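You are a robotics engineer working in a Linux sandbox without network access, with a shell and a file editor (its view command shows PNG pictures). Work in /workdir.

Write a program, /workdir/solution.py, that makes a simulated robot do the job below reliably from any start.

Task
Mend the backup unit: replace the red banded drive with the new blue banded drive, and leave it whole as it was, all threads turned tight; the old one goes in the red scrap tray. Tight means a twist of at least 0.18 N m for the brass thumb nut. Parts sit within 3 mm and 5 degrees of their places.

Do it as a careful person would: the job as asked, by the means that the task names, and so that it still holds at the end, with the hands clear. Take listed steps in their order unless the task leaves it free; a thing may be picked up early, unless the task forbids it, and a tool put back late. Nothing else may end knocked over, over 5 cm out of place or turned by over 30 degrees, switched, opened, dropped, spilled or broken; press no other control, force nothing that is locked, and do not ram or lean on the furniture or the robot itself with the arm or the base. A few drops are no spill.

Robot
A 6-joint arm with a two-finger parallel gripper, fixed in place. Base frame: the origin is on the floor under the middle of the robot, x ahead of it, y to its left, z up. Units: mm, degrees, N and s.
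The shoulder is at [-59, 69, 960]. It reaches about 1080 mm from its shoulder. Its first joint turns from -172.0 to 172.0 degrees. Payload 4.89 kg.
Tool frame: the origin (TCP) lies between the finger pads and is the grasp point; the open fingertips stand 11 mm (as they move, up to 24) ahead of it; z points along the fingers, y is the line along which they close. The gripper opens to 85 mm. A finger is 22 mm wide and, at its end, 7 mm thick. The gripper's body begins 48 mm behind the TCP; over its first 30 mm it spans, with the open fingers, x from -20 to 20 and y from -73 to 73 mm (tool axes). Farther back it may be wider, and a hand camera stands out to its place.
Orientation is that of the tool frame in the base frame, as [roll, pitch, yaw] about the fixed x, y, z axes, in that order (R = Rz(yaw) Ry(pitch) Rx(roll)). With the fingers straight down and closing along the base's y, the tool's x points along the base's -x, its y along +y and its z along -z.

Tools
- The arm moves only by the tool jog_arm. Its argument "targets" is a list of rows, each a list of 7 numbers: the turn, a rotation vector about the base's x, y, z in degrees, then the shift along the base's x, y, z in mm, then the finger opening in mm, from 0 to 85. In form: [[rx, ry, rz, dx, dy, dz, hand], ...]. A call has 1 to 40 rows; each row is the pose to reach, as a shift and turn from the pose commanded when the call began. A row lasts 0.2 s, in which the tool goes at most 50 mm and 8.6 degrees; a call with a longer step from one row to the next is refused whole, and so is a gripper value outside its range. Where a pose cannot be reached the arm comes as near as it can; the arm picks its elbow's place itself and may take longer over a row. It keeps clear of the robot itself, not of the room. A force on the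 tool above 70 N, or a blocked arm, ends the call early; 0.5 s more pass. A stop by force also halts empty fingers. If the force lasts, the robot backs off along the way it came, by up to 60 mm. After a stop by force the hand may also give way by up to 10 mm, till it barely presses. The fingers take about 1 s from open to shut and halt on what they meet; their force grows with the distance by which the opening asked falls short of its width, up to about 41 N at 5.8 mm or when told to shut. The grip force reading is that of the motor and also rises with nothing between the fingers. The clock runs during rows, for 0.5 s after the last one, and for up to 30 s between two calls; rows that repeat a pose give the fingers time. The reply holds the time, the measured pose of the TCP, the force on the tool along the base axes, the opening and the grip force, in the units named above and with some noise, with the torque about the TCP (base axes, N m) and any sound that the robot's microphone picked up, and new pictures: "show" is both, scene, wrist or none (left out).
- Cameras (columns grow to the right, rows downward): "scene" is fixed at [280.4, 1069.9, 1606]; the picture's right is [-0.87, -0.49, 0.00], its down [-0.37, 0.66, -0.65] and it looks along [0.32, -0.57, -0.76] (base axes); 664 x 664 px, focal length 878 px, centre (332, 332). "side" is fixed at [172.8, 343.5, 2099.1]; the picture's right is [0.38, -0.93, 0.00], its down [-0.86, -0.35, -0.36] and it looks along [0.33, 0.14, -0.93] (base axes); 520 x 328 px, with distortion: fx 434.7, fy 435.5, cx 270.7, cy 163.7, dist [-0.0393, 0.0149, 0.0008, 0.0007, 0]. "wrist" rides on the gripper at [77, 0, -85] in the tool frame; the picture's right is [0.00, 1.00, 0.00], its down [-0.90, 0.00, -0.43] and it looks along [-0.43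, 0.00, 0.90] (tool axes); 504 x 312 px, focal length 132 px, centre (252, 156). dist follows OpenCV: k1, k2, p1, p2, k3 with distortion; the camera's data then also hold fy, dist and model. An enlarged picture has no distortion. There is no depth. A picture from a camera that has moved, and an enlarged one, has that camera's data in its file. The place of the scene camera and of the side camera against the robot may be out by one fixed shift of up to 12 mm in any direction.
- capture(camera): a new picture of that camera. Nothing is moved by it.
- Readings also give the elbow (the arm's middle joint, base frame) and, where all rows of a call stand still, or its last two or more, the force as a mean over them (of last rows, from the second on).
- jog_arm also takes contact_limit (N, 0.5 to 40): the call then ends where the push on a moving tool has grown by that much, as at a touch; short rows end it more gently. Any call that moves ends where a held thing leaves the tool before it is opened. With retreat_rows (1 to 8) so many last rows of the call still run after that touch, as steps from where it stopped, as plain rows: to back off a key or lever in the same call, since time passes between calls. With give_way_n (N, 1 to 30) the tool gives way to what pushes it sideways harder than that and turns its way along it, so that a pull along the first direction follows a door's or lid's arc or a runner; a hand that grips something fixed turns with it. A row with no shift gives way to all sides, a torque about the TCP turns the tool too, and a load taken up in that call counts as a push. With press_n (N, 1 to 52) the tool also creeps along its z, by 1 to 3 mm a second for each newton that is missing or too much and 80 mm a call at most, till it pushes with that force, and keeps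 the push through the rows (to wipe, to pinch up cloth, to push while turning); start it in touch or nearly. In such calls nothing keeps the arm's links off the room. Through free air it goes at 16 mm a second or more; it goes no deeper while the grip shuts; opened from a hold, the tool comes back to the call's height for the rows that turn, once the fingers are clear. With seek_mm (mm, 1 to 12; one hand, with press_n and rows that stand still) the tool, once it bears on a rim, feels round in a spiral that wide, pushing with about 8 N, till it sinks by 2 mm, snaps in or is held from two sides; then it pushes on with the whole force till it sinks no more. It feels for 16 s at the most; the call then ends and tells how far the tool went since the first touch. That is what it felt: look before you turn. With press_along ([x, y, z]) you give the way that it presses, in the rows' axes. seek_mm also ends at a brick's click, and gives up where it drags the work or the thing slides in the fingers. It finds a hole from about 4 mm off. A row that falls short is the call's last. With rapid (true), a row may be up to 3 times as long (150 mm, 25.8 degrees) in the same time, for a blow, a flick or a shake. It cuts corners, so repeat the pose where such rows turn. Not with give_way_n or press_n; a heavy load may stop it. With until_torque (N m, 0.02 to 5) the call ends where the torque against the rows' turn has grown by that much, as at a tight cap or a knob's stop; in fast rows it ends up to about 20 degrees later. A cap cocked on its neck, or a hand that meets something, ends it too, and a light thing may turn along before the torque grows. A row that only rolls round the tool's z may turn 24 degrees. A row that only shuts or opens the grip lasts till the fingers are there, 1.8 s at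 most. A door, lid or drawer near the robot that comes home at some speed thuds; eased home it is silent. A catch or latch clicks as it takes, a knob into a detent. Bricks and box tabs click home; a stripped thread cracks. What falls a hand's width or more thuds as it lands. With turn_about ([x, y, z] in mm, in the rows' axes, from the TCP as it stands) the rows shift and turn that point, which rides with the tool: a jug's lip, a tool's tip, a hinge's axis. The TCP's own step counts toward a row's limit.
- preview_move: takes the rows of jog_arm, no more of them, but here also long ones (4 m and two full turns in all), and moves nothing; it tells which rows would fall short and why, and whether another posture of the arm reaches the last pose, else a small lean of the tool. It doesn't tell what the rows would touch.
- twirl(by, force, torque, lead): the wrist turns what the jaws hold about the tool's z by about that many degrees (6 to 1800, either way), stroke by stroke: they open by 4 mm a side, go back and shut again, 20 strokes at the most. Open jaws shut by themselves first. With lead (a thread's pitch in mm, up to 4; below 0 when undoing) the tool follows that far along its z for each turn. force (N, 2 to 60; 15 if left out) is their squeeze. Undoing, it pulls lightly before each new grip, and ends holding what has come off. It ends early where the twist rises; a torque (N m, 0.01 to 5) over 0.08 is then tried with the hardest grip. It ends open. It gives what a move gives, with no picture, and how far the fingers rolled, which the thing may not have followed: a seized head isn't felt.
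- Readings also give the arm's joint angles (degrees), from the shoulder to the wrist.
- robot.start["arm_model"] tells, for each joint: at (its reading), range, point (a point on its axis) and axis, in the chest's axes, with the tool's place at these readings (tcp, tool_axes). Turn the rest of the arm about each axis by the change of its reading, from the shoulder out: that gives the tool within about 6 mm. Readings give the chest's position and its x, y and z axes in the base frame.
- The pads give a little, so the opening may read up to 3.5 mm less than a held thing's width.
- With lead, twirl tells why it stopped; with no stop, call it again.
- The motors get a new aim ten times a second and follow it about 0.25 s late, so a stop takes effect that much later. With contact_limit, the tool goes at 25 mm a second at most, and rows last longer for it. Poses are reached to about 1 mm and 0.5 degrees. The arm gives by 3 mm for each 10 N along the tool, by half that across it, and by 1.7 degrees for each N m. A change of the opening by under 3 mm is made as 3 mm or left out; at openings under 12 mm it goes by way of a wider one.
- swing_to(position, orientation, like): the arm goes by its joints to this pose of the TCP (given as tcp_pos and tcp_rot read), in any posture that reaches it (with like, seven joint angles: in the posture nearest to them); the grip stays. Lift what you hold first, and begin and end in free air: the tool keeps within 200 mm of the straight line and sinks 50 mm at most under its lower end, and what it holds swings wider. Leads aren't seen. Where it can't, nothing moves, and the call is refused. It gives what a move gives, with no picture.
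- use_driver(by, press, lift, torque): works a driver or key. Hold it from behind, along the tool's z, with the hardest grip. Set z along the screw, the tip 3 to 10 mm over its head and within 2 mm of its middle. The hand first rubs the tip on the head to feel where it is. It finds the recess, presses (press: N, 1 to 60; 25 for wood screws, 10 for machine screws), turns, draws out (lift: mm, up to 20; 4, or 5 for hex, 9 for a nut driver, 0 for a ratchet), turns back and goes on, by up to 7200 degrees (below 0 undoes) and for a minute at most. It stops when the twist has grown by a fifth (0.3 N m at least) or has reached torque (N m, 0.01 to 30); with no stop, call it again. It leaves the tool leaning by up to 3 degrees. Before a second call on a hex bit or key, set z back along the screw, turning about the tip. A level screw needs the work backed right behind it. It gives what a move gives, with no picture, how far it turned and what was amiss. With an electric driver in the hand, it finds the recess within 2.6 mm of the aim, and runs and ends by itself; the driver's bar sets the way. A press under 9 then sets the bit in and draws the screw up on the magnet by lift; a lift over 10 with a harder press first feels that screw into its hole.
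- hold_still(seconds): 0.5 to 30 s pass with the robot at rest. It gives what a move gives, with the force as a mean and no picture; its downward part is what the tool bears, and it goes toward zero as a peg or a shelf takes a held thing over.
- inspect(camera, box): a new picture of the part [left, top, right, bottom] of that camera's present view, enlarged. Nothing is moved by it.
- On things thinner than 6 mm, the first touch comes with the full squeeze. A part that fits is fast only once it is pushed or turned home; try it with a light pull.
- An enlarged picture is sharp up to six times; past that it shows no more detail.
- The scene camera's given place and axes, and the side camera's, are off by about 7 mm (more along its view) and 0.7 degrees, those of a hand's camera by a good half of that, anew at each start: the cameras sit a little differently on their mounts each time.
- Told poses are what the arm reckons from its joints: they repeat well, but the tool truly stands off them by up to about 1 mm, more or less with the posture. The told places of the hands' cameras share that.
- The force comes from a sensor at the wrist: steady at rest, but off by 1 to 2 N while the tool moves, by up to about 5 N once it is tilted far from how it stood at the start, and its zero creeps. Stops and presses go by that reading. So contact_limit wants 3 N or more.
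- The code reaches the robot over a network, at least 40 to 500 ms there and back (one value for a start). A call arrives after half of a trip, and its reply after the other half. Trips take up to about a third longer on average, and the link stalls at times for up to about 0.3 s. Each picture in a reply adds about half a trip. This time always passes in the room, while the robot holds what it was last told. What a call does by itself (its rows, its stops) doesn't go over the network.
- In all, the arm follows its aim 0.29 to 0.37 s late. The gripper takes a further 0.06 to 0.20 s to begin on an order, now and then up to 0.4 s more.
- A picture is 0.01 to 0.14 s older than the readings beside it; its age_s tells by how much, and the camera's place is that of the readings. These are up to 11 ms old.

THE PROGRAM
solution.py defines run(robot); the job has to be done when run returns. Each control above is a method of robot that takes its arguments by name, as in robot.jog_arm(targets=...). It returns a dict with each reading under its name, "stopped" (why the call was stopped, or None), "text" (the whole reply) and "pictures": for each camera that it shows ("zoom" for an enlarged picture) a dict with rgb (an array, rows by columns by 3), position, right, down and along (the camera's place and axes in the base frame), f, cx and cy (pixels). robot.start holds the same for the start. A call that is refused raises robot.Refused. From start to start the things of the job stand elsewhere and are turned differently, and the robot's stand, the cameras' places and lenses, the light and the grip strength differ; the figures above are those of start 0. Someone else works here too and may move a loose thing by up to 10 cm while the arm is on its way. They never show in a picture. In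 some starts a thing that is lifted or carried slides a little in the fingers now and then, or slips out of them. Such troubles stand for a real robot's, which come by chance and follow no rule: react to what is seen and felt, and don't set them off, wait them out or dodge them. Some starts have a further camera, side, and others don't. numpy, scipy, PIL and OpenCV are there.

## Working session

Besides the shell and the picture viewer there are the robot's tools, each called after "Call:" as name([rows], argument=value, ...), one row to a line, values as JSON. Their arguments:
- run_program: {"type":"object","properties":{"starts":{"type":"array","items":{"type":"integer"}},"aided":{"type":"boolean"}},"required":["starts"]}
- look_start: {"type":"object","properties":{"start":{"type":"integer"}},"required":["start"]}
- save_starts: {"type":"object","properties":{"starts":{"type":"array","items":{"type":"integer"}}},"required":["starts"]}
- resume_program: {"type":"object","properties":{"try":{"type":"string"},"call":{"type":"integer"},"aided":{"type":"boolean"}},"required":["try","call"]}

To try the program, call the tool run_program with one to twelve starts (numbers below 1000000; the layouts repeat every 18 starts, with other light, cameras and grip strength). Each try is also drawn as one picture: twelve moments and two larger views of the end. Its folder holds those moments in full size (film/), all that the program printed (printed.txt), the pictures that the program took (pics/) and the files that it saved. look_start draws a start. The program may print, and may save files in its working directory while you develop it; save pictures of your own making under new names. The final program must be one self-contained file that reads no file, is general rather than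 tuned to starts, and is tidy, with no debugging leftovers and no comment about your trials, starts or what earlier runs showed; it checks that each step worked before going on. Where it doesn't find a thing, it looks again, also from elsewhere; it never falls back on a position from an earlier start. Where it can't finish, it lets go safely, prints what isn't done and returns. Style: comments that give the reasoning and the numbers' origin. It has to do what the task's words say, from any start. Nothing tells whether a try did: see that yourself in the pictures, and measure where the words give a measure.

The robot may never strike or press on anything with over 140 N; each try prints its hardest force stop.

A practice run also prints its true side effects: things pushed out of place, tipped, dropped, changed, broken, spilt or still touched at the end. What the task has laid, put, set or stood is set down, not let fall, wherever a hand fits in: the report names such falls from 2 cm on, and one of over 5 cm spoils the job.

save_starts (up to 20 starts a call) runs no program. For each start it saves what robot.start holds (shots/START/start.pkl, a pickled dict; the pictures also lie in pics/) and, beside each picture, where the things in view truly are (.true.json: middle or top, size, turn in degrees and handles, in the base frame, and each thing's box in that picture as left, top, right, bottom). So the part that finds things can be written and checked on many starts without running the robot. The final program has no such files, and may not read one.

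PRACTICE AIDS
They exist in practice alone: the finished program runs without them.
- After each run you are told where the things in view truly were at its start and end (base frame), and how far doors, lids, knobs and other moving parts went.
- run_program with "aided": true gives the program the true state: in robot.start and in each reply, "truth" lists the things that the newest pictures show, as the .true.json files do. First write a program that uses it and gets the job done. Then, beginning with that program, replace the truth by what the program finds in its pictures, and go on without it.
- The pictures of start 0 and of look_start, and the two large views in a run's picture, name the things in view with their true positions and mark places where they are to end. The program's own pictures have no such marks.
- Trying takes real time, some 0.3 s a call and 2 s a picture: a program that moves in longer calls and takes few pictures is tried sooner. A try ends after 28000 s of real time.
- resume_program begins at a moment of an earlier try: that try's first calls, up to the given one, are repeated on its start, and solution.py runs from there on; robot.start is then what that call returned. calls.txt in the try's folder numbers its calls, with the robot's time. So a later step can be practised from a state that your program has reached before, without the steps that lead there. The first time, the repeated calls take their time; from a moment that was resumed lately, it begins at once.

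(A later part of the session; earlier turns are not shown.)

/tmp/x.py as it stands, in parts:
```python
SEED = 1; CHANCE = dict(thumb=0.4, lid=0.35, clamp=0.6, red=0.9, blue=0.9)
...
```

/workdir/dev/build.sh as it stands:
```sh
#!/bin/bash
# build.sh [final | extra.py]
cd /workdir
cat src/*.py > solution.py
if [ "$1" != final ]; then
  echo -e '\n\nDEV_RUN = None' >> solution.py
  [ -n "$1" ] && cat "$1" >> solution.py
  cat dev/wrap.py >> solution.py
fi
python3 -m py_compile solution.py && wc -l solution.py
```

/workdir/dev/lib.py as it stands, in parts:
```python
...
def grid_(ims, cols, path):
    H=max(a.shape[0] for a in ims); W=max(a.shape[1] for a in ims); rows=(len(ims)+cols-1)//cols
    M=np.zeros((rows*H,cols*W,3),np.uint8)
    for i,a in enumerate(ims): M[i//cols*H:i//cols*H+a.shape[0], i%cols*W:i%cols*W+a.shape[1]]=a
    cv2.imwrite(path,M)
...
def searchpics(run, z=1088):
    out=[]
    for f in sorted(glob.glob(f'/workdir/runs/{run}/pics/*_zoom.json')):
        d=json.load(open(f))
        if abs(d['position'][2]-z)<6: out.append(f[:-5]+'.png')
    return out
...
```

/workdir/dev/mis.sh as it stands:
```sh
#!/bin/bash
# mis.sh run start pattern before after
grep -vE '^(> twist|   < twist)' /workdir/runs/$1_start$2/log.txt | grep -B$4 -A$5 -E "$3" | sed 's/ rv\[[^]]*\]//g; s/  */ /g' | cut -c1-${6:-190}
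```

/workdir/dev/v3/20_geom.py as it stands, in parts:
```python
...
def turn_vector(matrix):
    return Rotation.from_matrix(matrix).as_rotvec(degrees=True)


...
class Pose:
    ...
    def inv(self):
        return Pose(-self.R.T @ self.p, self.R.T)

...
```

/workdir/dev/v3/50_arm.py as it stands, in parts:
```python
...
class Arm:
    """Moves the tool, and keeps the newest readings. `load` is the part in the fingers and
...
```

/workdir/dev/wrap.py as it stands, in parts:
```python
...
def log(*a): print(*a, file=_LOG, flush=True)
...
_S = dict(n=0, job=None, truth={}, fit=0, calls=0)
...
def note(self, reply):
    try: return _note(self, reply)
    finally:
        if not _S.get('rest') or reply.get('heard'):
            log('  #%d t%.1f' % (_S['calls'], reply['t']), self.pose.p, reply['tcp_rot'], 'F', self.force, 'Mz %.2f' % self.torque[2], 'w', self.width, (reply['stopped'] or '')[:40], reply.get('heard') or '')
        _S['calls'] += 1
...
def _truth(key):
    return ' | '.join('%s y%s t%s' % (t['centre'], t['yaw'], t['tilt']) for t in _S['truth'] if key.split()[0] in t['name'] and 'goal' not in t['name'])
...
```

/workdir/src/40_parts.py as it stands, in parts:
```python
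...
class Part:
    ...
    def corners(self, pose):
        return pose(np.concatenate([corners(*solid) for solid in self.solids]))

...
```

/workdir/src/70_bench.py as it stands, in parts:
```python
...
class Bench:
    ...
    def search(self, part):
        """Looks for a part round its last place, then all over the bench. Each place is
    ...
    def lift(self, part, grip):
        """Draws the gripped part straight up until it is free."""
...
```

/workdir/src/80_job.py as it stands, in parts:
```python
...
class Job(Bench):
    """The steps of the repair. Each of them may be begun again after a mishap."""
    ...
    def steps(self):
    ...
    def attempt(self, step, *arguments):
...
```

Call:
run_program(starts=[40,47], aided=false)

```text
start 40: the program ran to its end; ended at 1174 s after 486 calls; force stops 0; side effects: none; picture: runs/021_start40/film.png
truly, at the start (base frame, mm): silver unit lid middle [565.0, 704.0, 859.0], turned -90.0 degrees; blue banded drive middle [565.0, 874.0, 800.0], turned -90.0 degrees; brass thumb nut middle [565.0, 766.0, 883.0], turned -90.0 degrees; brass thumb nut middle [565.0, 642.0, 883.0], turned -90.0 degrees; red scrap tray top [565.0, 499.0, 754.0], turned 90.0 degrees
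truly, at the end (base frame, mm): silver unit lid middle [565.0, 705.0, 858.0], turned -90.0 degrees; blue banded drive middle [565.0, 704.0, 810.0], turned -90.0 degrees; brass thumb nut middle [565.0, 766.0, 883.0], turned -27.0 degrees; brass thumb nut middle [565.0, 642.0, 883.0], turned 11.0 degrees; red banded drive middle [565.0, 497.0, 759.0], turned 114.0 degrees; red scrap tray top [565.0, 499.0, 754.0], turned 90.0 degrees; backup unit middle [565.0, 704.0, 817.0], turned -90.0 degrees; repair parts board middle [620.0, 704.0, 760.0], turned -90.0 degrees; red scrap tray middle [565.0, 499.0, 763.0], turned -90.0 degrees; backup unit leaflet middle [899.0, 722.0, 873.0], turned -85.0 degrees
The drive is replaced, the unit is closed and both nuts are tight.

start 47: the program ran to its end; ended at 921 s after 459 calls; force stops 0; side effects: none; picture: runs/021_start47/film.png
truly, at the start (base frame, mm): silver unit lid middle [565.0, 554.0, 859.0], turned -90.0 degrees; blue banded drive middle [565.0, 724.0, 800.0], turned -90.0 degrees; brass thumb nut middle [565.0, 616.0, 883.0], turned -90.0 degrees; brass thumb nut middle [565.0, 492.0, 883.0], turned -90.0 degrees; red scrap tray top [565.0, 349.0, 754.0], turned 90.0 degrees; mini computer middle [595.0, -89.0, 770.0], turned -90.0 degrees; teal staff t-shirt middle [761.0, 117.0, 796.0], its own corners (two of the hem, then the upper outer ends) [[672.0, 143.0, 746.0], [720.0, 124.0, 745.0], [664.0, 57.0, 759.0], [693.0, 67.0, 745.0]], the middle of its top edge [799.0, 120.0, 840.0], 10% lying open; white plug middle [452.0, -4.0, 744.0], turned 0.0 degrees; white washing tub middle [762.0, 117.0, 780.0], turned -90.0 degrees; black plug middle [400.0, -4.0, 745.0], turned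 0.0 degrees; blue plug middle [348.0, -2.0, 746.0], turned 0.0 degrees; red scrap tray middle [565.0, 349.0, 763.0], turned -90.0 degrees
truly, at the end (base frame, mm): silver unit lid middle [565.0, 554.0, 858.0], turned -90.0 degrees; blue banded drive middle [565.0, 554.0, 810.0], turned -90.0 degrees; brass thumb nut middle [565.0, 616.0, 883.0], turned 12.0 degrees; brass thumb nut middle [565.0, 492.0, 883.0], turned 16.0 degrees; red banded drive middle [565.0, 348.0, 759.0], turned -67.0 degrees; red scrap tray top [565.0, 349.0, 754.0], turned 90.0 degrees; backup unit middle [565.0, 554.0, 817.0], turned -90.0 degrees; repair parts board middle [620.0, 554.0, 760.0], turned -90.0 degrees; red scrap tray middle [565.0, 349.0, 763.0], turned -90.0 degrees; backup unit leaflet middle [890.0, 587.0, 873.0], turned -85.0 degrees
Trying again: the lid slipped out of the fingers.
Trying again: the lid slipped out of the fingers.
The drive is replaced, the unit is closed and both nuts are tight.
```

View /workdir/runs/021_start47/film.png

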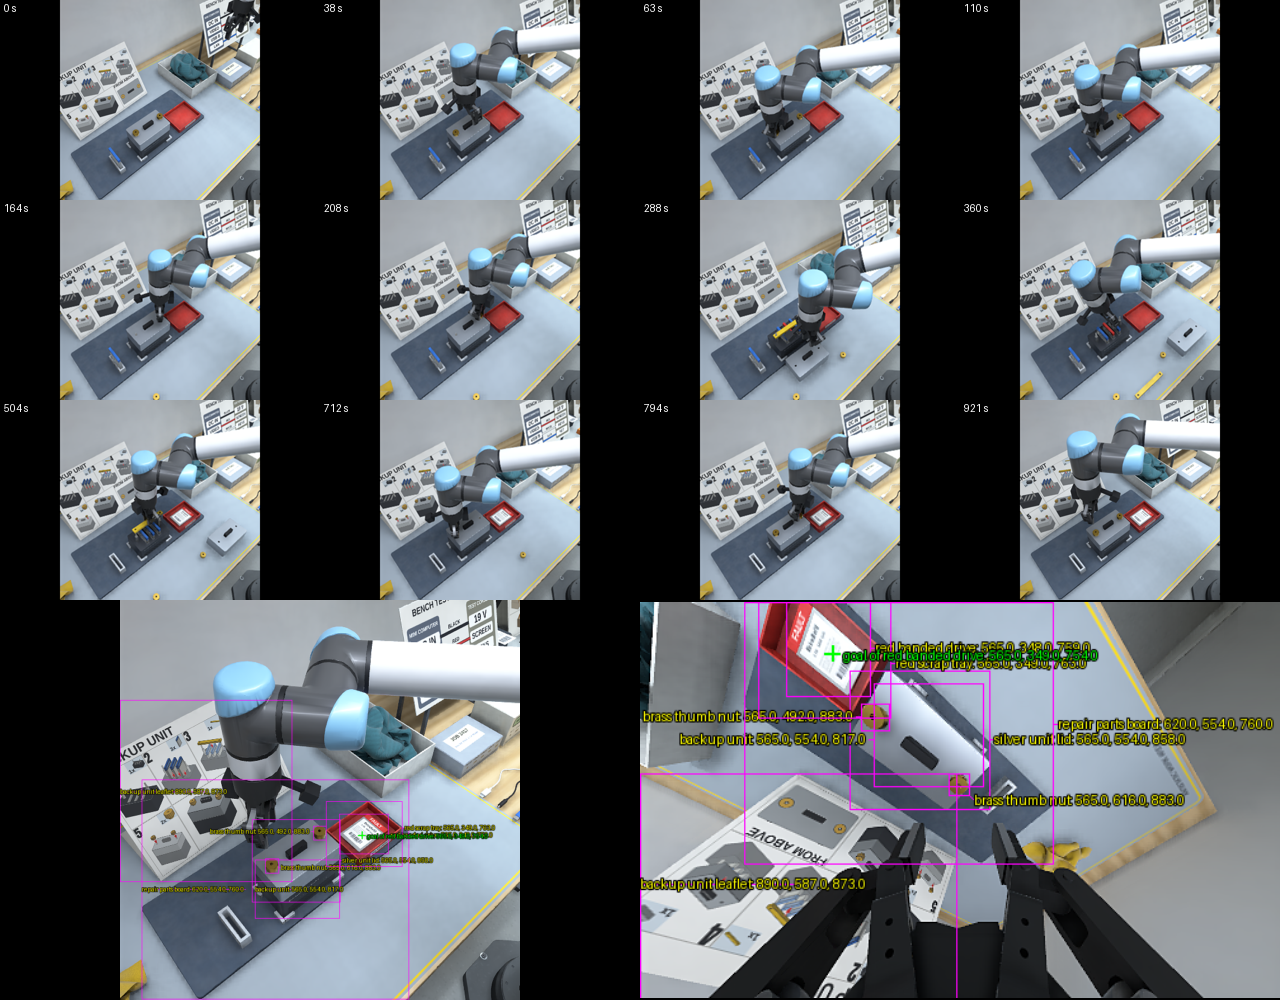

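```bash
cd /workdir && cp solution.py dev/fallback_021.py && grep -n -i -E "left|thud|slip" runs/021_start47/calls.txt | cut -c1-200 | head; sed -n 1,3p runs/021_start47/calls.txt | cut -c1-200
```

```text
1 3.5 s jog_arm
2 4.6 s hold_still
3 4.7 s inspect
```

```bash
cd /workdir && cat > dev/stress.py <<'E'

def stress_run(robot):
    """Takes lid / bar off and on, with a forced drop where it crosses a random y."""
    rng = np.random.default_rng(int(abs(sum(robot.start['tcp_pos']) * 10 + robot.start['pictures']['wrist']['rgb'].sum())) + SEED)
    follow, st = Arm.follow, dict(y=None)
    def follow_(self, path, origin=None, **o):
        if st['y'] is None or not self.load or origin is not None or o: return follow(self, path, origin, **o)
        U = _S['job'].unit.inv()
        side = np.array([(U * p * self.hold.held).p[1] > st['y'] for p in [self.pose] + path])
        if side.all() or not side.any(): return follow(self, path, origin, **o)
        n = int(np.argmax(side != side[0])) - 1; st['y'] = None
        k = max(n - 3, 0)
        if k and not follow(self, path[:k], None, **o): return False
        rest = (path + path[-1:] * 4)[k:n + 3]
        rows = [[*turn_vector(p.R @ self.pose.R.T), *(p.p - self.pose.p), self.hold.width + 14 if i >= n - k else 0] for i, p in enumerate(rest)]
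        at = U * path[n] * self.hold.held
        log('DROP', self.load.name, 'at', at.p, 'low %.0f' % self.load.corners(at)[:, 2].min(), 'out' if side[-1] else 'in')
        name = self.load.name
        self.note(self.robot.jog_arm(targets=[[float(v) for v in r] for r in rows]))
        self.note(self.robot.hold_still(seconds=1.5))
        self.robot.capture(camera='scene'); log('LANDED', _truth(name), 'unit', _S['job'].unit.p)
        follow(self, [self.pose])
        log('DROP MISSED'); return False
    Arm.follow = follow_
    job = Job(robot); steps = [s[1:] for s in job.steps()]
    try:
        for s in steps[:3]: job.attempt(*s)
        for index in PLAN:
            st['y'] = rng.uniform(*RANGE); job.attempt(*steps[index])
        print('all recovered')
    except Unfinished as e: print('Stopped', e)
DEV_RUN = stress_run
E
(echo "SEED = 1; RANGE = (5, 125); PLAN = [3, 9, 3, 9, 3, 4, 8, 4, 8]"; cat dev/stress.py) > /tmp/x.py; dev/build.sh /tmp/x.py
```

```text
1938 solution.py
```

Call:
run_program(starts=[0,1,2,3,4,5,9,11,12,14,15,16], aided=true)

```text
start 0: the program ran to its end; ended at 1231 s after 562 calls; force stops 0; side effects: none; picture: runs/022_start0/film.png
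truly, at the start (base frame, mm): silver unit lid middle [615.0, 604.0, 859.0], turned -90.0 degrees; blue banded drive middle [615.0, 774.0, 800.0], turned -90.0 degrees; brass thumb nut middle [615.0, 666.0, 883.0], turned -90.0 degrees; brass thumb nut middle [615.0, 542.0, 883.0], turned -90.0 degrees; red scrap tray top [615.0, 399.0, 754.0], turned 90.0 degrees
truly, at the end (base frame, mm): yellow clamp bar middle [615.0, 604.0, 865.0], turned -90.0 degrees; silver unit lid middle [307.0, 638.0, 788.0], turned -89.0 degrees; blue banded drive middle [615.0, 636.0, 810.0], turned -90.0 degrees; blue banded drive middle [615.0, 774.0, 800.0], turned -90.0 degrees; blue banded drive middle [615.0, 572.0, 810.0], turned -90.0 degrees; brass thumb nut middle [411.0, 736.0, 750.0], turned 48.0 degrees; brass thumb nut middle [411.0, 472.0, 750.0], turned 49.0 degrees; red banded drive middle [615.0, 604.0, 810.0], turned -90.0 degrees; red scrap tray top [615.0, 399.0, 754.0], turned 90.0 degrees; backup unit middle [615.0, 604.0, 817.0], turned -90.0 degrees; repair parts board middle [670.0, 604.0, 760.0], turned -90.0 degrees; yellow cloth middle [647.0, 1049.0, 758.0], its own corners [[560.0, 1105.0, 743.0], [596.0, 1040.0, 740.0], [692.0, 953.0, 741.0], [651.0, 1100.0, 741.0]], 22% lying open; red scrap tray middle [615.0, 399.0, 763.0], turned -90.0 degrees
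Trying again: the lid slipped out of the fingers.
Trying again: the lid slipped out of the fingers.
Stopped the lid is not to be found

start 1: the program ran to its end; ended at 1249 s after 551 calls; force stops 0; side effects: none; picture: runs/022_start1/film.png
truly, at the start (base frame, mm): silver unit lid middle [515.0, 654.0, 859.0], turned -90.0 degrees; blue banded drive middle [515.0, 824.0, 800.0], turned -90.0 degrees; brass thumb nut middle [515.0, 716.0, 883.0], turned -90.0 degrees; brass thumb nut middle [515.0, 592.0, 883.0], turned -90.0 degrees; red scrap tray top [515.0, 449.0, 754.0], turned 90.0 degrees
truly, at the end (base frame, mm): yellow clamp bar middle [515.0, 654.0, 865.0], turned -90.0 degrees; silver unit lid middle [293.0, 686.0, 774.0], turned -83.0 degrees; blue banded drive middle [515.0, 686.0, 810.0], turned -90.0 degrees; blue banded drive middle [515.0, 824.0, 800.0], turned -90.0 degrees; blue banded drive middle [515.0, 622.0, 810.0], turned -90.0 degrees; brass thumb nut middle [312.0, 786.0, 750.0], turned 48.0 degrees; brass thumb nut middle [311.0, 522.0, 750.0], turned 47.0 degrees; red banded drive middle [515.0, 654.0, 810.0], turned -90.0 degrees; red scrap tray top [515.0, 449.0, 754.0], turned 90.0 degrees; backup unit middle [515.0, 654.0, 817.0], turned -90.0 degrees; yellow cloth middle [547.0, 1099.0, 758.0], its own corners [[460.0, 1155.0, 743.0], [496.0, 1090.0, 740.0], [592.0, 1003.0, 741.0], [551.0, 1150.0, 741.0]], 22% lying open; repair parts board middle [570.0, 654.0, 760.0], turned -90.0 degrees
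Trying again: the lid slipped out of the fingers.
Trying again: the lid slipped out of the fingers.
Stopped the lid is not to be found

start 2: the program ran to its end; ended at 1586 s after 691 calls; force stops 0; side effects: none; picture: runs/022_start2/film.png
truly, at the start (base frame, mm): silver unit lid middle [515.0, 654.0, 859.0], turned -90.0 degrees; blue banded drive middle [515.0, 824.0, 800.0], turned -90.0 degrees; brass thumb nut middle [515.0, 716.0, 883.0], turned -90.0 degrees; brass thumb nut middle [515.0, 592.0, 883.0], turned -90.0 degrees; red scrap tray top [515.0, 449.0, 754.0], turned 90.0 degrees; red scrap tray middle [515.0, 449.0, 763.0], turned -90.0 degrees; teal staff t-shirt middle [711.0, 217.0, 796.0], its own corners (two of the hem, then the upper outer ends) [[622.0, 243.0, 746.0], [670.0, 224.0, 745.0], [614.0, 157.0, 759.0], [643.0, 167.0, 745.0]], the middle of its top edge [749.0, 220.0, 840.0], 10% lying open; white washing tub middle [712.0, 217.0, 780.0], turned -90.0 degrees
truly, at the end (base frame, mm): yellow clamp bar middle [515.0, 654.0, 865.0], turned -90.0 degrees; silver unit lid middle [268.0, 680.0, 774.0], turned -99.0 degrees; blue banded drive middle [515.0, 686.0, 810.0], turned -90.0 degrees; blue banded drive middle [515.0, 824.0, 800.0], turned -90.0 degrees; blue banded drive middle [515.0, 622.0, 810.0], turned -90.0 degrees; brass thumb nut middle [312.0, 787.0, 750.0], turned 47.0 degrees; brass thumb nut middle [310.0, 523.0, 750.0], turned 47.0 degrees; red banded drive middle [515.0, 654.0, 810.0], turned -90.0 degrees; red scrap tray top [515.0, 449.0, 754.0], turned 90.0 degrees; backup unit middle [515.0, 654.0, 817.0], turned -90.0 degrees; repair parts board middle [570.0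, 654.0, 760.0], turned -90.0 degrees; backup unit leaflet middle [846.0, 779.0, 873.0], turned -91.0 degrees; red scrap tray middle [515.0, 449.0, 763.0], turned -90.0 degrees; yellow cloth middle [546.0, 1099.0, 758.0], its own corners [[460.0, 1155.0, 743.0], [496.0, 1090.0, 740.0], [592.0, 1003.0, 741.0], [550.0, 1150.0, 741.0]], 22% lying open
Trying again: the lid slipped out of the fingers.
Trying again: the lid slipped out of the fingers.
Stopped the lid is not to be found

start 3: the program ran to its end; ended at 1032 s after 465 calls; force stops 0; side effects: backup lid on the floor; picture: runs/022_start3/film.png
truly, at the start (base frame, mm): silver unit lid middle [515.0, 604.0, 859.0], turned -90.0 degrees; blue banded drive middle [515.0, 774.0, 800.0], turned -90.0 degrees; brass thumb nut middle [515.0, 666.0, 883.0], turned -90.0 degrees; brass thumb nut middle [515.0, 542.0, 883.0], turned -90.0 degrees; red scrap tray top [515.0, 399.0, 754.0], turned 90.0 degrees
truly, at the end (base frame, mm): yellow clamp bar middle [515.0, 604.0, 865.0], turned -90.0 degrees; silver unit lid middle [-385.0, -326.0, 34.0], turned 64.0 degrees; blue banded drive middle [515.0, 636.0, 810.0], turned -90.0 degrees; blue banded drive middle [515.0, 774.0, 800.0], turned -90.0 degrees; blue banded drive middle [515.0, 572.0, 810.0], turned -90.0 degrees; brass thumb nut middle [311.0, 736.0, 750.0], turned 46.0 degrees; brass thumb nut middle [310.0, 472.0, 750.0], turned 49.0 degrees; red banded drive middle [515.0, 604.0, 810.0], turned -90.0 degrees; red scrap tray top [515.0, 399.0, 754.0], turned 90.0 degrees; backup unit middle [515.0, 604.0, 817.0], turned -90.0 degrees; repair parts board middle [570.0, 604.0, 760.0], turned -90.0 degrees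; backup unit leaflet middle [846.0, 511.0, 873.0], turned -92.0 degrees; red scrap tray middle [515.0, 399.0, 763.0], turned -90.0 degrees; teal staff t-shirt middle [711.0, 166.0, 796.0], its own corners (two of the hem, then the upper outer ends) [[622.0, 192.0, 746.0], [671.0, 174.0, 745.0], [614.0, 107.0, 759.0], [643.0, 117.0, 745.0]], the middle of its top edge [749.0, 169.0, 840.0], 10% lying open; white washing tub middle [712.0, 167.0, 780.0], turned -90.0 degrees
Trying again: the lid slipped out of the fingers.
Stopped the lid is not to be found

start 4: the program ran to its end; ended at 1205 s after 629 calls; force stops 0; side effects: none; picture: runs/022_start4/film.png
truly, at the start (base frame, mm): silver unit lid middle [565.0, 704.0, 859.0], turned -90.0 degrees; blue banded drive middle [565.0, 874.0, 800.0], turned -90.0 degrees; brass thumb nut middle [565.0, 766.0, 883.0], turned -90.0 degrees; brass thumb nut middle [565.0, 642.0, 883.0], turned -90.0 degrees; red scrap tray top [565.0, 499.0, 754.0], turned 90.0 degrees
truly, at the end (base frame, mm): yellow clamp bar middle [565.0, 704.0, 865.0], turned -90.0 degrees; silver unit lid middle [352.0, 428.0, 774.0], turned -90.0 degrees; blue banded drive middle [565.0, 736.0, 810.0], turned -90.0 degrees; blue banded drive middle [565.0, 874.0, 800.0], turned -90.0 degrees; blue banded drive middle [565.0, 672.0, 810.0], turned -90.0 degrees; brass thumb nut middle [345.0, 800.0, 750.0], turned 1.0 degrees; brass thumb nut middle [361.0, 573.0, 750.0], turned 47.0 degrees; red banded drive middle [565.0, 704.0, 810.0], turned -90.0 degrees; red scrap tray top [565.0, 499.0, 754.0], turned 90.0 degrees; backup unit middle [565.0, 704.0, 817.0], turned -90.0 degrees; repair parts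 board middle [620.0, 704.0, 760.0], turned -90.0 degrees; red scrap tray middle [565.0, 499.0, 763.0], turned -90.0 degrees; backup unit leaflet middle [899.0, 722.0, 873.0], turned -85.0 degrees
Trying again: the lid slipped out of the fingers.
Trying again: the lid slipped out of the fingers.
Trying again: the lid slipped out of the fingers.
Trying again: the lid slipped out of the fingers.
Trying again: the lid slipped out of the fingers.
Trying again: the clamp bar slipped out of the fingers.
Trying again: the clamp bar slipped out of the fingers.
Trying again: the clamp bar slipped out of the fingers.
Trying again: the clamp bar slipped out of the fingers.
Trying again: the open hand could not get at the clamp bar.
all recovered

start 5: the program ran to its end; ended at 1192 s after 536 calls; force stops 0; side effects: none; picture: runs/022_start5/film.png
truly, at the start (base frame, mm): silver unit lid middle [515.0, 654.0, 859.0], turned -90.0 degrees; blue banded drive middle [515.0, 824.0, 800.0], turned -90.0 degrees; brass thumb nut middle [515.0, 716.0, 883.0], turned -90.0 degrees; brass thumb nut middle [515.0, 592.0, 883.0], turned -90.0 degrees; red scrap tray top [515.0, 449.0, 754.0], turned 90.0 degrees; red scrap tray middle [515.0, 449.0, 763.0], turned -90.0 degrees; red plug middle [246.0, 96.0, 745.0], turned 0.0 degrees; blue plug middle [298.0, 98.0, 746.0], turned 0.0 degrees; black plug middle [350.0, 96.0, 745.0], turned 0.0 degrees
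truly, at the end (base frame, mm): yellow clamp bar middle [515.0, 654.0, 865.0], turned -90.0 degrees; silver unit lid middle [205.0, 652.0, 788.0], turned -98.0 degrees; blue banded drive middle [515.0, 686.0, 810.0], turned -90.0 degrees; blue banded drive middle [515.0, 824.0, 800.0], turned -90.0 degrees; blue banded drive middle [515.0, 622.0, 810.0], turned -90.0 degrees; brass thumb nut middle [311.0, 786.0, 750.0], turned 48.0 degrees; brass thumb nut middle [311.0, 523.0, 750.0], turned 48.0 degrees; red banded drive middle [515.0, 654.0, 810.0], turned -90.0 degrees; red scrap tray top [515.0, 449.0, 754.0], turned 90.0 degrees; backup unit middle [515.0, 654.0, 817.0], turned -90.0 degrees; repair parts board middle [570.0, 654.0, 760.0], turned -90.0 degrees; backup unit leaflet middle [833.0, 580.0, 873.0], turned -96.0 degrees; red scrap tray middle [515.0, 449.0, 763.0], turned -90.0 degrees; yellow cloth middle [547.0, 1099.0, 758.0], its own corners [[460.0, 1155.0, 743.0], [496.0, 1090.0, 740.0], [592.0, 1003.0, 741.0], [551.0, 1150.0, 741.0]], 22% lying open
Trying again: the lid slipped out of the fingers.
Stopped the lid is not to be found

start 9: the program ran to its end; ended at 1313 s after 530 calls; force stops 0; side effects: backup lid on the floor; picture: runs/022_start9/film.png
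truly, at the start (base frame, mm): silver unit lid middle [565.0, 654.0, 859.0], turned -90.0 degrees; blue banded drive middle [565.0, 824.0, 800.0], turned -90.0 degrees; brass thumb nut middle [565.0, 716.0, 883.0], turned -90.0 degrees; brass thumb nut middle [565.0, 592.0, 883.0], turned -90.0 degrees; red scrap tray top [565.0, 449.0, 754.0], turned 90.0 degrees
truly, at the end (base frame, mm): yellow clamp bar middle [565.0, 654.0, 865.0], turned -90.0 degrees; silver unit lid middle [254.0, 1120.0, 34.0], turned -3.0 degrees; blue banded drive middle [565.0, 686.0, 810.0], turned -90.0 degrees; blue banded drive middle [565.0, 824.0, 800.0], turned -90.0 degrees; blue banded drive middle [565.0, 622.0, 810.0], turned -90.0 degrees; brass thumb nut middle [360.0, 786.0, 750.0], turned 48.0 degrees; brass thumb nut middle [362.0, 522.0, 750.0], turned 48.0 degrees; red banded drive middle [565.0, 654.0, 810.0], turned -90.0 degrees; red scrap tray top [565.0, 449.0, 754.0], turned 90.0 degrees; backup unit middle [565.0, 654.0, 817.0], turned -90.0 degrees; repair parts board middle [620.0, 654.0, 760.0], turned -90.0 degrees; backup unit leaflet middle [900.0, 648.0, 873.0], turned -85.0 degrees; red scrap tray middle [565.0, 449.0, 763.0], turned -90.0 degrees; teal staff t-shirt middle [761.0, 216.0, 796.0], its own corners (two of the hem, then the upper outer ends) [[672.0, 242.0, 746.0], [721.0, 224.0, 745.0], [664.0, 157.0, 759.0], [693.0, 167.0, 745.0]], the middle of its top edge [799.0, 219.0, 840.0], 10% lying open
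Trying again: the lid slipped out of the fingers.
Trying again: the lid slipped out of the fingers.
Stopped the lid is not to be found

start 11: the program ran to its end; ended at 1323 s after 597 calls; force stops 0; side effects: backup lid on the floor; picture: runs/022_start11/film.png
truly, at the start (base frame, mm): silver unit lid middle [565.0, 554.0, 859.0], turned -90.0 degrees; blue banded drive middle [565.0, 724.0, 800.0], turned -90.0 degrees; brass thumb nut middle [565.0, 616.0, 883.0], turned -90.0 degrees; brass thumb nut middle [565.0, 492.0, 883.0], turned -90.0 degrees; red scrap tray top [565.0, 349.0, 754.0], turned 90.0 degrees; teal staff t-shirt middle [761.0, 116.0, 796.0], its own corners (two of the hem, then the upper outer ends) [[672.0, 142.0, 746.0], [721.0, 124.0, 745.0], [664.0, 57.0, 759.0], [693.0, 67.0, 745.0]], the middle of its top edge [799.0, 119.0, 840.0], 10% lying open; red scrap tray middle [565.0, 349.0, 763.0], turned -90.0 degrees; white washing tub middle [762.0, 117.0, 780.0], turned -90.0 degrees; white plug middle [452.0, -4.0, 744.0], turned 0.0 degrees; mini computer middle [595.0, -89.0, 770.0], turned -90.0 degrees
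truly, at the end (base frame, mm): yellow clamp bar middle [566.0, 554.0, 865.0], turned -90.0 degrees; silver unit lid middle [-581.0, 94.0, 34.0], turned -134.0 degrees; blue banded drive middle [565.0, 586.0, 810.0], turned -90.0 degrees; blue banded drive middle [565.0, 724.0, 800.0], turned -90.0 degrees; blue banded drive middle [565.0, 522.0, 810.0], turned -90.0 degrees; brass thumb nut middle [361.0, 686.0, 750.0], turned 48.0 degrees; brass thumb nut middle [361.0, 422.0, 750.0], turned 48.0 degrees; red banded drive middle [565.0, 554.0, 810.0], turned -90.0 degrees; red scrap tray top [565.0, 349.0, 754.0], turned 90.0 degrees; backup unit middle [565.0, 554.0, 817.0], turned -90.0 degrees; repair parts board middle [620.0, 554.0, 760.0], turned -90.0 degrees; backup unit leaflet middle [890.0, 587.0, 873.0], turned -85.0 degrees; red scrap tray middle [565.0, 349.0, 763.0], turned -90.0 degrees; yellow cloth middle [597.0, 999.0, 758.0], its own corners [[510.0, 1055.0, 743.0], [546.0, 990.0, 740.0], [642.0, 903.0, 741.0], [601.0, 1050.0, 741.0]], 22% lying open
Trying again: the lid slipped out of the fingers.
Trying again: the lid is not where it was.
Trying again: the lid slipped out of the fingers.
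Stopped the lid is not to be found

start 12: the program ran to its end; ended at 1472 s after 561 calls; force stops 0; side effects: none; picture: runs/022_start12/film.png
truly, at the start (base frame, mm): silver unit lid middle [515.0, 704.0, 859.0], turned -90.0 degrees; blue banded drive middle [515.0, 874.0, 800.0], turned -90.0 degrees; brass thumb nut middle [515.0, 766.0, 883.0], turned -90.0 degrees; brass thumb nut middle [515.0, 642.0, 883.0], turned -90.0 degrees; red scrap tray top [515.0, 499.0, 754.0], turned 90.0 degrees; black plug middle [350.0, 146.0, 745.0], turned 0.0 degrees; blue plug middle [298.0, 148.0, 746.0], turned 0.0 degrees; white plug middle [402.0, 146.0, 744.0], turned 0.0 degrees; red plug middle [246.0, 146.0, 745.0], turned 0.0 degrees; red scrap tray middle [515.0, 499.0, 763.0], turned -90.0 degrees
truly, at the end (base frame, mm): yellow clamp bar middle [515.0, 704.0, 865.0], turned -89.0 degrees; silver unit lid middle [316.0, 742.0, 774.0], turned -94.0 degrees; blue banded drive middle [514.0, 736.0, 810.0], turned -90.0 degrees; blue banded drive middle [515.0, 874.0, 800.0], turned -90.0 degrees; blue banded drive middle [515.0, 672.0, 810.0], turned -90.0 degrees; brass thumb nut middle [280.0, 806.0, 753.0], turned 108.0 degrees; brass thumb nut middle [311.0, 572.0, 750.0], turned 48.0 degrees; red banded drive middle [515.0, 704.0, 810.0], turned -90.0 degrees; red scrap tray top [515.0, 499.0, 754.0], turned 90.0 degrees; backup unit middle [515.0, 704.0, 817.0], turned -90.0 degrees; repair parts board middle [570.0, 704.0, 760.0], turned -90.0 degrees; backup unit leaflet middle [835.0, 827.0, 873.0], turned -88.0 degrees; red scrap tray middle [515.0, 499.0, 763.0], turned -90.0 degrees; teal staff t-shirt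 middle [711.0, 266.0, 796.0], its own corners (two of the hem, then the upper outer ends) [[622.0, 292.0, 746.0], [671.0, 274.0, 745.0], [614.0, 207.0, 759.0], [643.0, 217.0, 745.0]], the middle of its top edge [749.0, 269.0, 840.0], 10% lying open; white washing tub middle [712.0, 267.0, 780.0], turned -90.0 degrees
Trying again: the lid slipped out of the fingers.
Trying again: the lid slipped out of the fingers.
Stopped the lid is not to be found

start 14: the program ran to its end; ended at 1416 s after 558 calls; force stops 0; side effects: none; picture: runs/022_start14/film.png
truly, at the start (base frame, mm): silver unit lid middle [565.0, 604.0, 859.0], turned -90.0 degrees; blue banded drive middle [565.0, 774.0, 800.0], turned -90.0 degrees; brass thumb nut middle [565.0, 666.0, 883.0], turned -90.0 degrees; brass thumb nut middle [565.0, 542.0, 883.0], turned -90.0 degrees; red scrap tray top [565.0, 399.0, 754.0], turned 90.0 degrees; red scrap tray middle [565.0, 399.0, 763.0], turned -90.0 degrees; white plug middle [452.0, 46.0, 744.0], turned 0.0 degrees; black plug middle [400.0, 46.0, 745.0], turned 0.0 degrees; blue plug middle [348.0, 48.0, 746.0], turned 0.0 degrees
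truly, at the end (base frame, mm): yellow clamp bar middle [565.0, 604.0, 865.0], turned -90.0 degrees; silver unit lid middle [255.0, 580.0, 788.0], turned -100.0 degrees; blue banded drive middle [565.0, 636.0, 810.0], turned -90.0 degrees; blue banded drive middle [565.0, 774.0, 800.0], turned -90.0 degrees; blue banded drive middle [565.0, 572.0, 810.0], turned -90.0 degrees; brass thumb nut middle [361.0, 737.0, 750.0], turned 48.0 degrees; brass thumb nut middle [360.0, 473.0, 750.0], turned 48.0 degrees; red banded drive middle [565.0, 604.0, 810.0], turned -90.0 degrees; red scrap tray top [565.0, 399.0, 754.0], turned 90.0 degrees; backup unit middle [565.0, 604.0, 817.0], turned -90.0 degrees; repair parts board middle [620.0, 604.0, 760.0], turned -90.0 degrees; yellow cloth middle [596.0, 1049.0, 758.0], its own corners [[510.0, 1105.0, 743.0], [546.0, 1040.0, 740.0], [642.0, 953.0, 741.0], [600.0, 1100.0, 741.0]], 22% lying open
Trying again: the lid slipped out of the fingers.
Trying again: the lid slipped out of the fingers.
Stopped the lid is not to be found

start 15: the program ran to its end; ended at 722 s after 324 calls; force stops 0; side effects: none; picture: runs/022_start15/film.png
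truly, at the start (base frame, mm): silver unit lid middle [615.0, 654.0, 859.0], turned -90.0 degrees; blue banded drive middle [615.0, 824.0, 800.0], turned -90.0 degrees; brass thumb nut middle [615.0, 716.0, 883.0], turned -90.0 degrees; brass thumb nut middle [615.0, 592.0, 883.0], turned -90.0 degrees; red scrap tray top [615.0, 449.0, 754.0], turned 90.0 degrees
truly, at the end (base frame, mm): yellow clamp bar middle [615.0, 654.0, 865.0], turned -90.0 degrees; silver unit lid middle [337.0, 636.0, 774.0], turned -73.0 degrees; blue banded drive middle [615.0, 686.0, 810.0], turned -90.0 degrees; blue banded drive middle [615.0, 824.0, 800.0], turned -90.0 degrees; blue banded drive middle [615.0, 622.0, 810.0], turned -90.0 degrees; brass thumb nut middle [402.0, 776.0, 750.0], turned 178.0 degrees; brass thumb nut middle [412.0, 521.0, 750.0], turned 50.0 degrees; red banded drive middle [615.0, 654.0, 810.0], turned -90.0 degrees; red scrap tray top [615.0, 449.0, 754.0], turned 90.0 degrees; backup unit middle [615.0, 654.0, 817.0], turned -90.0 degrees; repair parts board middle [670.0, 654.0, 760.0], turned -90.0 degrees; red scrap tray middle [615.0, 449.0, 763.0], turned -90.0 degrees; backup unit leaflet middle [962.0, 703.0, 873.0], turned -88.0 degrees
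Trying again: the lid slipped out of the fingers.
Trying again: the lid slipped out of the fingers.
Trying again: the lid slipped out of the fingers.
^^^^^^^^^^^^^^^^^^^^^^^^^^^^^^^^^^^^^^^^^^^^^^^^^^^^^^^^^^^^^^^^^^^^^^^^^^
ValueError: min() iterable argument is empty

start 16: the program ran to its end; ended at 1508 s after 704 calls; force stops 0; side effects: none; picture: runs/022_start16/film.png
truly, at the start (base frame, mm): silver unit lid middle [615.0, 654.0, 859.0], turned -90.0 degrees; blue banded drive middle [615.0, 824.0, 800.0], turned -90.0 degrees; brass thumb nut middle [615.0, 716.0, 883.0], turned -90.0 degrees; brass thumb nut middle [615.0, 592.0, 883.0], turned -90.0 degrees; red scrap tray top [615.0, 449.0, 754.0], turned 90.0 degrees
truly, at the end (base frame, mm): yellow clamp bar middle [615.0, 654.0, 865.0], turned -90.0 degrees; silver unit lid middle [407.0, 626.0, 774.0], turned -105.0 degrees; blue banded drive middle [615.0, 686.0, 810.0], turned -90.0 degrees; blue banded drive middle [615.0, 824.0, 800.0], turned -90.0 degrees; blue banded drive middle [615.0, 622.0, 810.0], turned -90.0 degrees; brass thumb nut middle [406.0, 772.0, 750.0], turned -132.0 degrees; brass thumb nut middle [410.0, 521.0, 750.0], turned 48.0 degrees; red banded drive middle [615.0, 654.0, 810.0], turned -90.0 degrees; red scrap tray top [615.0, 449.0, 754.0], turned 90.0 degrees; backup unit middle [615.0, 654.0, 817.0], turned -90.0 degrees; repair parts board middle [670.0, 654.0, 760.0], turned -90.0 degrees; red scrap tray middle [615.0, 449.0, 763.0], turned -90.0 degrees
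Trying again: the lid slipped out of the fingers.
Trying again: the lid slipped out of the fingers.
Trying again: the lid slipped out of the fingers.
Trying again: the lid slipped out of the fingers.
Stopped the lid is not to be found
```

```bash
cd /workdir; for f in runs/022_start*/log.txt; do grep -E "^DROP|^LANDED" $f | tr '\n' ' ' | sed 's/DROP/\nDROP/g; s/  */ /g'; done | grep lid | python3 -c "
import sys,re
rows=[]
for l in sys.stdin:
    m=re.search(r'at \[(.*?)\] low (\S+) (\w+) LANDED \[(.*?)\] y(\S+) t(\S+) unit \[(.*?)\]',l)
    if not m: print('?',l[:110]); continue
    a=list(map(float,m[1].split())); c=list(map(float,m[4].split(','))); u=list(map(float,m[7].split()))
    rows.append((a[1],m[3],m[2],round(c[1]-u[1]),round(u[0]-c[0]),c[2],m[6]))
for r in sorted(rows): print(*r)
"
```

```text
0.0 in 7 -1 6 871.0 18
14.2 in 7 -1 40 868.0 29
14.6 out 7 1 40 868.0 29
16.0 in 7 0 39 868.0 29
28.2 out 7 0 40 868.0 29
28.4 out 7 0 8 871.0 18
32.0 in 7 -28 208 774.0 154
32.2 out 7 0 40 868.0 29
42.0 out 7 0 39 868.0 29
42.7 in 7 -460 1146 34.0 154
42.9 out 7 -1 40 868.0 29
48.1 out 7 0 40 868.0 29
57.0 out 7 0 40 868.0 29
57.1 out 7 -1 40 868.0 29
57.6 out 7 6 45 868.0 46
64.0 in 7 26 247 774.0 154
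71.1 in 7 466 311 34.0 0
71.4 out 7 -42 279 788.0 90
80.0 in 7 34 308 788.0 90
85.3 in -18 23 120 774.0 0
85.3 in -18 32 222 774.0 154
85.5 out -18 -930 900 34.0 154
88.0 in -6 38 199 774.0 154
99.4 out -18 -18 278 774.0 154
99.6 in -18 -24 310 788.0 90
99.8 out -18 -2 310 788.0 90
107.0 out -36 2 162 774.0 0
117.5 out -75 -4 156 774.0 0
```

```bash
cd /workdir && python3 - <<'E'
import glob,re
import numpy as np
for f in sorted(glob.glob('runs/0*/log.txt')):
    L=open(f).read().split('\n'); unit=None; lift=None; hook=False
    def pos(l):
        m=re.match(r'\s+#(\d+) t(\S+) \[(.*?)\]',l); return (float(m[2]),np.array(list(map(float,m[3].split())))) if m else None
    last=None
    for i,l in enumerate(L):
        m=re.search(r'< calibrate \[(.*?)\]',l)
        if m: unit=np.array(list(map(float,m[1].split())))
        p=pos(l)
        if p: last=p
        if l.startswith('> lift'): lift=last; hook=False
        if l.startswith('DROP'): hook=True
        if 'slipped' in l and not hook and unit is not None and lift:
            u=lambda q:(round(q[1]-unit[1]),round(unit[0]-q[0]),round(q[2]-893))
            print(f.split('/')[1], l.split('the ')[1][:9], 'from',u(lift[1]),'at',u(last[1]))
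E
```

```text
011_start15 thumb nut from (58, 2, 15) at (58, 3, 46)
011_start15 thumb nut from (58, 3, 15) at (58, 3, 46)
011_start15 thumb nut from (59, 3, 15) at (59, 2, 46)
011_start4 thumb nut from (58, 4, 13) at (58, 4, 47)
011_start4 thumb nut from (64, 6, 13) at (64, 6, 46)
011_start4 thumb nut from (64, 6, 13) at (64, 6, 46)
011_start7 thumb nut from (-62, 0, 18) at (-92, 164, -86)
011_start7 thumb nut from (-92, 162, -127) at (-92, 163, 42)
012_start15 thumb nut from (58, 3, 19) at (6, 135, 46)
013_start0 lid slipp from (-148, 191, -80) at (-148, 191, -52)
013_start1 red bande from (-2, 0, -44) at (-2, 0, -3)
013_start1 thumb nut from (0, 168, -126) at (16, 124, -40)
013_start1 thumb nut from (18, 126, -127) at (16, 132, -79)
013_start15 thumb nut from (-62, -1, 17) at (-30, 34, 43)
013_start7 lid slipp from (-127, 237, -78) at (-104, 193, -43)
015_start17 thumb nut from (62, 0, 17) at (0, 164, -80)
015_start17 thumb nut from (6, 147, -127) at (0, 163, -110)
019_start9 lid slipp from (0, 0, 5) at (0, 0, 71)
020_start22 thumb nut from (-135, 181, -125) at (58, 98, 1)
```

```bash
cd /workdir && grep -E "< examine \[|^!!|^> drag|^LANDED" runs/022_start15/log.txt | tail -8 | cut -c1-170; echo; grep -E "< examine \[|^!!|^> drag|^LANDED|^DROP" runs/022_start4/log.txt | tail -22 | cut -c1-150; dev/mis.sh 022 4 "^> drag" 0 6;  grep -c "< examine" runs/022_start*/log.txt | tr '\n' ' '
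```

```text
   < examine [568.2 653.8 880.6] yaw 90.5 tilt 28.7 TRUE [575.0, 654.0, 868.0] y-90.0 t29
LANDED [575.0, 653.0, 868.0] y-90.0 t29 unit [614.9 654.2 893.6]
!! Mishap the lid slipped out of the fingers
   < examine [568.  653.3 880.8] yaw 90.5 tilt 29.1 TRUE [575.0, 653.0, 868.0] y-90.0 t29
LANDED [337.0, 636.0, 774.0] y-73.0 t154 unit [614.9 654.2 893.6]
!! Mishap the lid slipped out of the fingers
   < examine [596.9 655.5 901.7] yaw 50.7 tilt 102.7 TRUE [337.0, 636.0, 774.0] y-73.0 t154
> drag lid []

LANDED [525.0, 705.0, 868.0] y-90.0 t29 unit [564.9 704.1 893.4]
!! Mishap the lid slipped out of the fingers
   < examine [518.2 705.5 880.2] yaw 90.0 tilt 29.2 TRUE [525.0, 705.0, 868.0] y-90.0 t29
DROP clamp bar at [ 0.1 15.4 17.3] low 7 out
LANDED [546.0, 703.0, 865.0] y-90.0 t180 unit [564.9 704.1 893.4]
!! Mishap the clamp bar slipped out of the fingers
   < examine [545.8 703.5 869.6] yaw 90.2 tilt 0.0 TRUE [546.0, 703.0, 865.0] y-90.0 t180
DROP clamp bar at [-0.  59.3 -8. ] low -18 in
LANDED [336.0, 707.0, 745.0] y-84.0 t0 unit [564.9 704.1 893.4]
!! Mishap the clamp bar slipped out of the fingers
   < examine [336.5 707.2 749.3] yaw 96.2 tilt 4.2 TRUE [336.0, 707.0, 745.0] y-84.0 t0
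DROP clamp bar at [-0.3 59.3 -7.8] low -18 out
LANDED [446.0, 701.0, 745.0] y-99.0 t0 unit [564.9 704.1 893.4]
!! Mishap the clamp bar slipped out of the fingers
   < examine [446.2 700.7 749. ] yaw -98.7 tilt 0.0 TRUE [446.0, 701.0, 745.0] y-99.0 t0
DROP clamp bar at [-19.9 104.4 -66.2] low -77 in
LANDED [458.0, 685.0, 745.0] y-88.0 t0 unit [564.9 704.1 893.4]
!! Mishap the clamp bar slipped out of the fingers
   < examine [458.2 684.7 749.4] yaw 92.2 tilt 1.6 TRUE [458.0, 685.0, 745.0] y-88.0 t0
> drag clamp bar []
!! Mishap the open hand could not get at the clamp bar
   < examine [438.6 684.4 749.4] yaw 90.8 tilt 0.0 TRUE [438.0, 684.0, 745.0] y-89.0 t0
> drag clamp bar []
 #589 t1139.5 [458.4 684.5 932.6] [179.8, -0.2, -179.9] F [ 0.7 -0.2 0. ] Mz -0.01 w 0.0 
 #590 t1141.3 [457.9 684.9 793.3] [-179.9, 0.3, 179.5] F [ 0.6 -0.5 0.6] Mz 0.00 w 0.0 
 #591 t1144.1 [458.1 685.3 774. ] [179.7, -0.1, -179.9] F [0.7 0. 1.3] Mz 0.00 w 0.0 stopped in row 10: the force on the tool 
 #592 t1146.7 [440.2 685.5 773.8] [179.5, 0.2, -180.0] F [ 3.9 -0.8 10.2] Mz 0.01 w 0.0 
 #593 t1148.0 [438.3 685. 793.6] [179.7, -0.1, -179.9] F [ 0.9 -0.4 0.1] Mz 0.00 w 0.0 
!! Mishap the open hand could not get at the clamp bar
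runs/022_start0/log.txt:49 runs/022_start1/log.txt:47 runs/022_start11/log.txt:52 runs/022_start12/log.txt:46 runs/022_start14/log.txt:48 runs/022_start15/log.txt:11 runs/022_start16/log.txt:55 runs/022_start2/log.txt:64 runs/022_start3/log.txt:39 runs/022_start4/log.txt:11 runs/022_start5/log.txt:51 runs/022_start9/log.txt:44 
```

```bash
cd /workdir && python3 - <<'E'
exec(open('/workdir/dev/lib.py').read())
ims=[]
for s in (0,1,2,5,12,14):
    fs=searchpics(f'022_start{s}')
    # first search picture after the last drop: take those near the end of the first triple
    fs=fs[-33:]
    ims+= [cv2.imread(fs[k]) for k in (0,1)]
grid_(ims,3,'dev/a.png')
E
```

```text
(no output)
```

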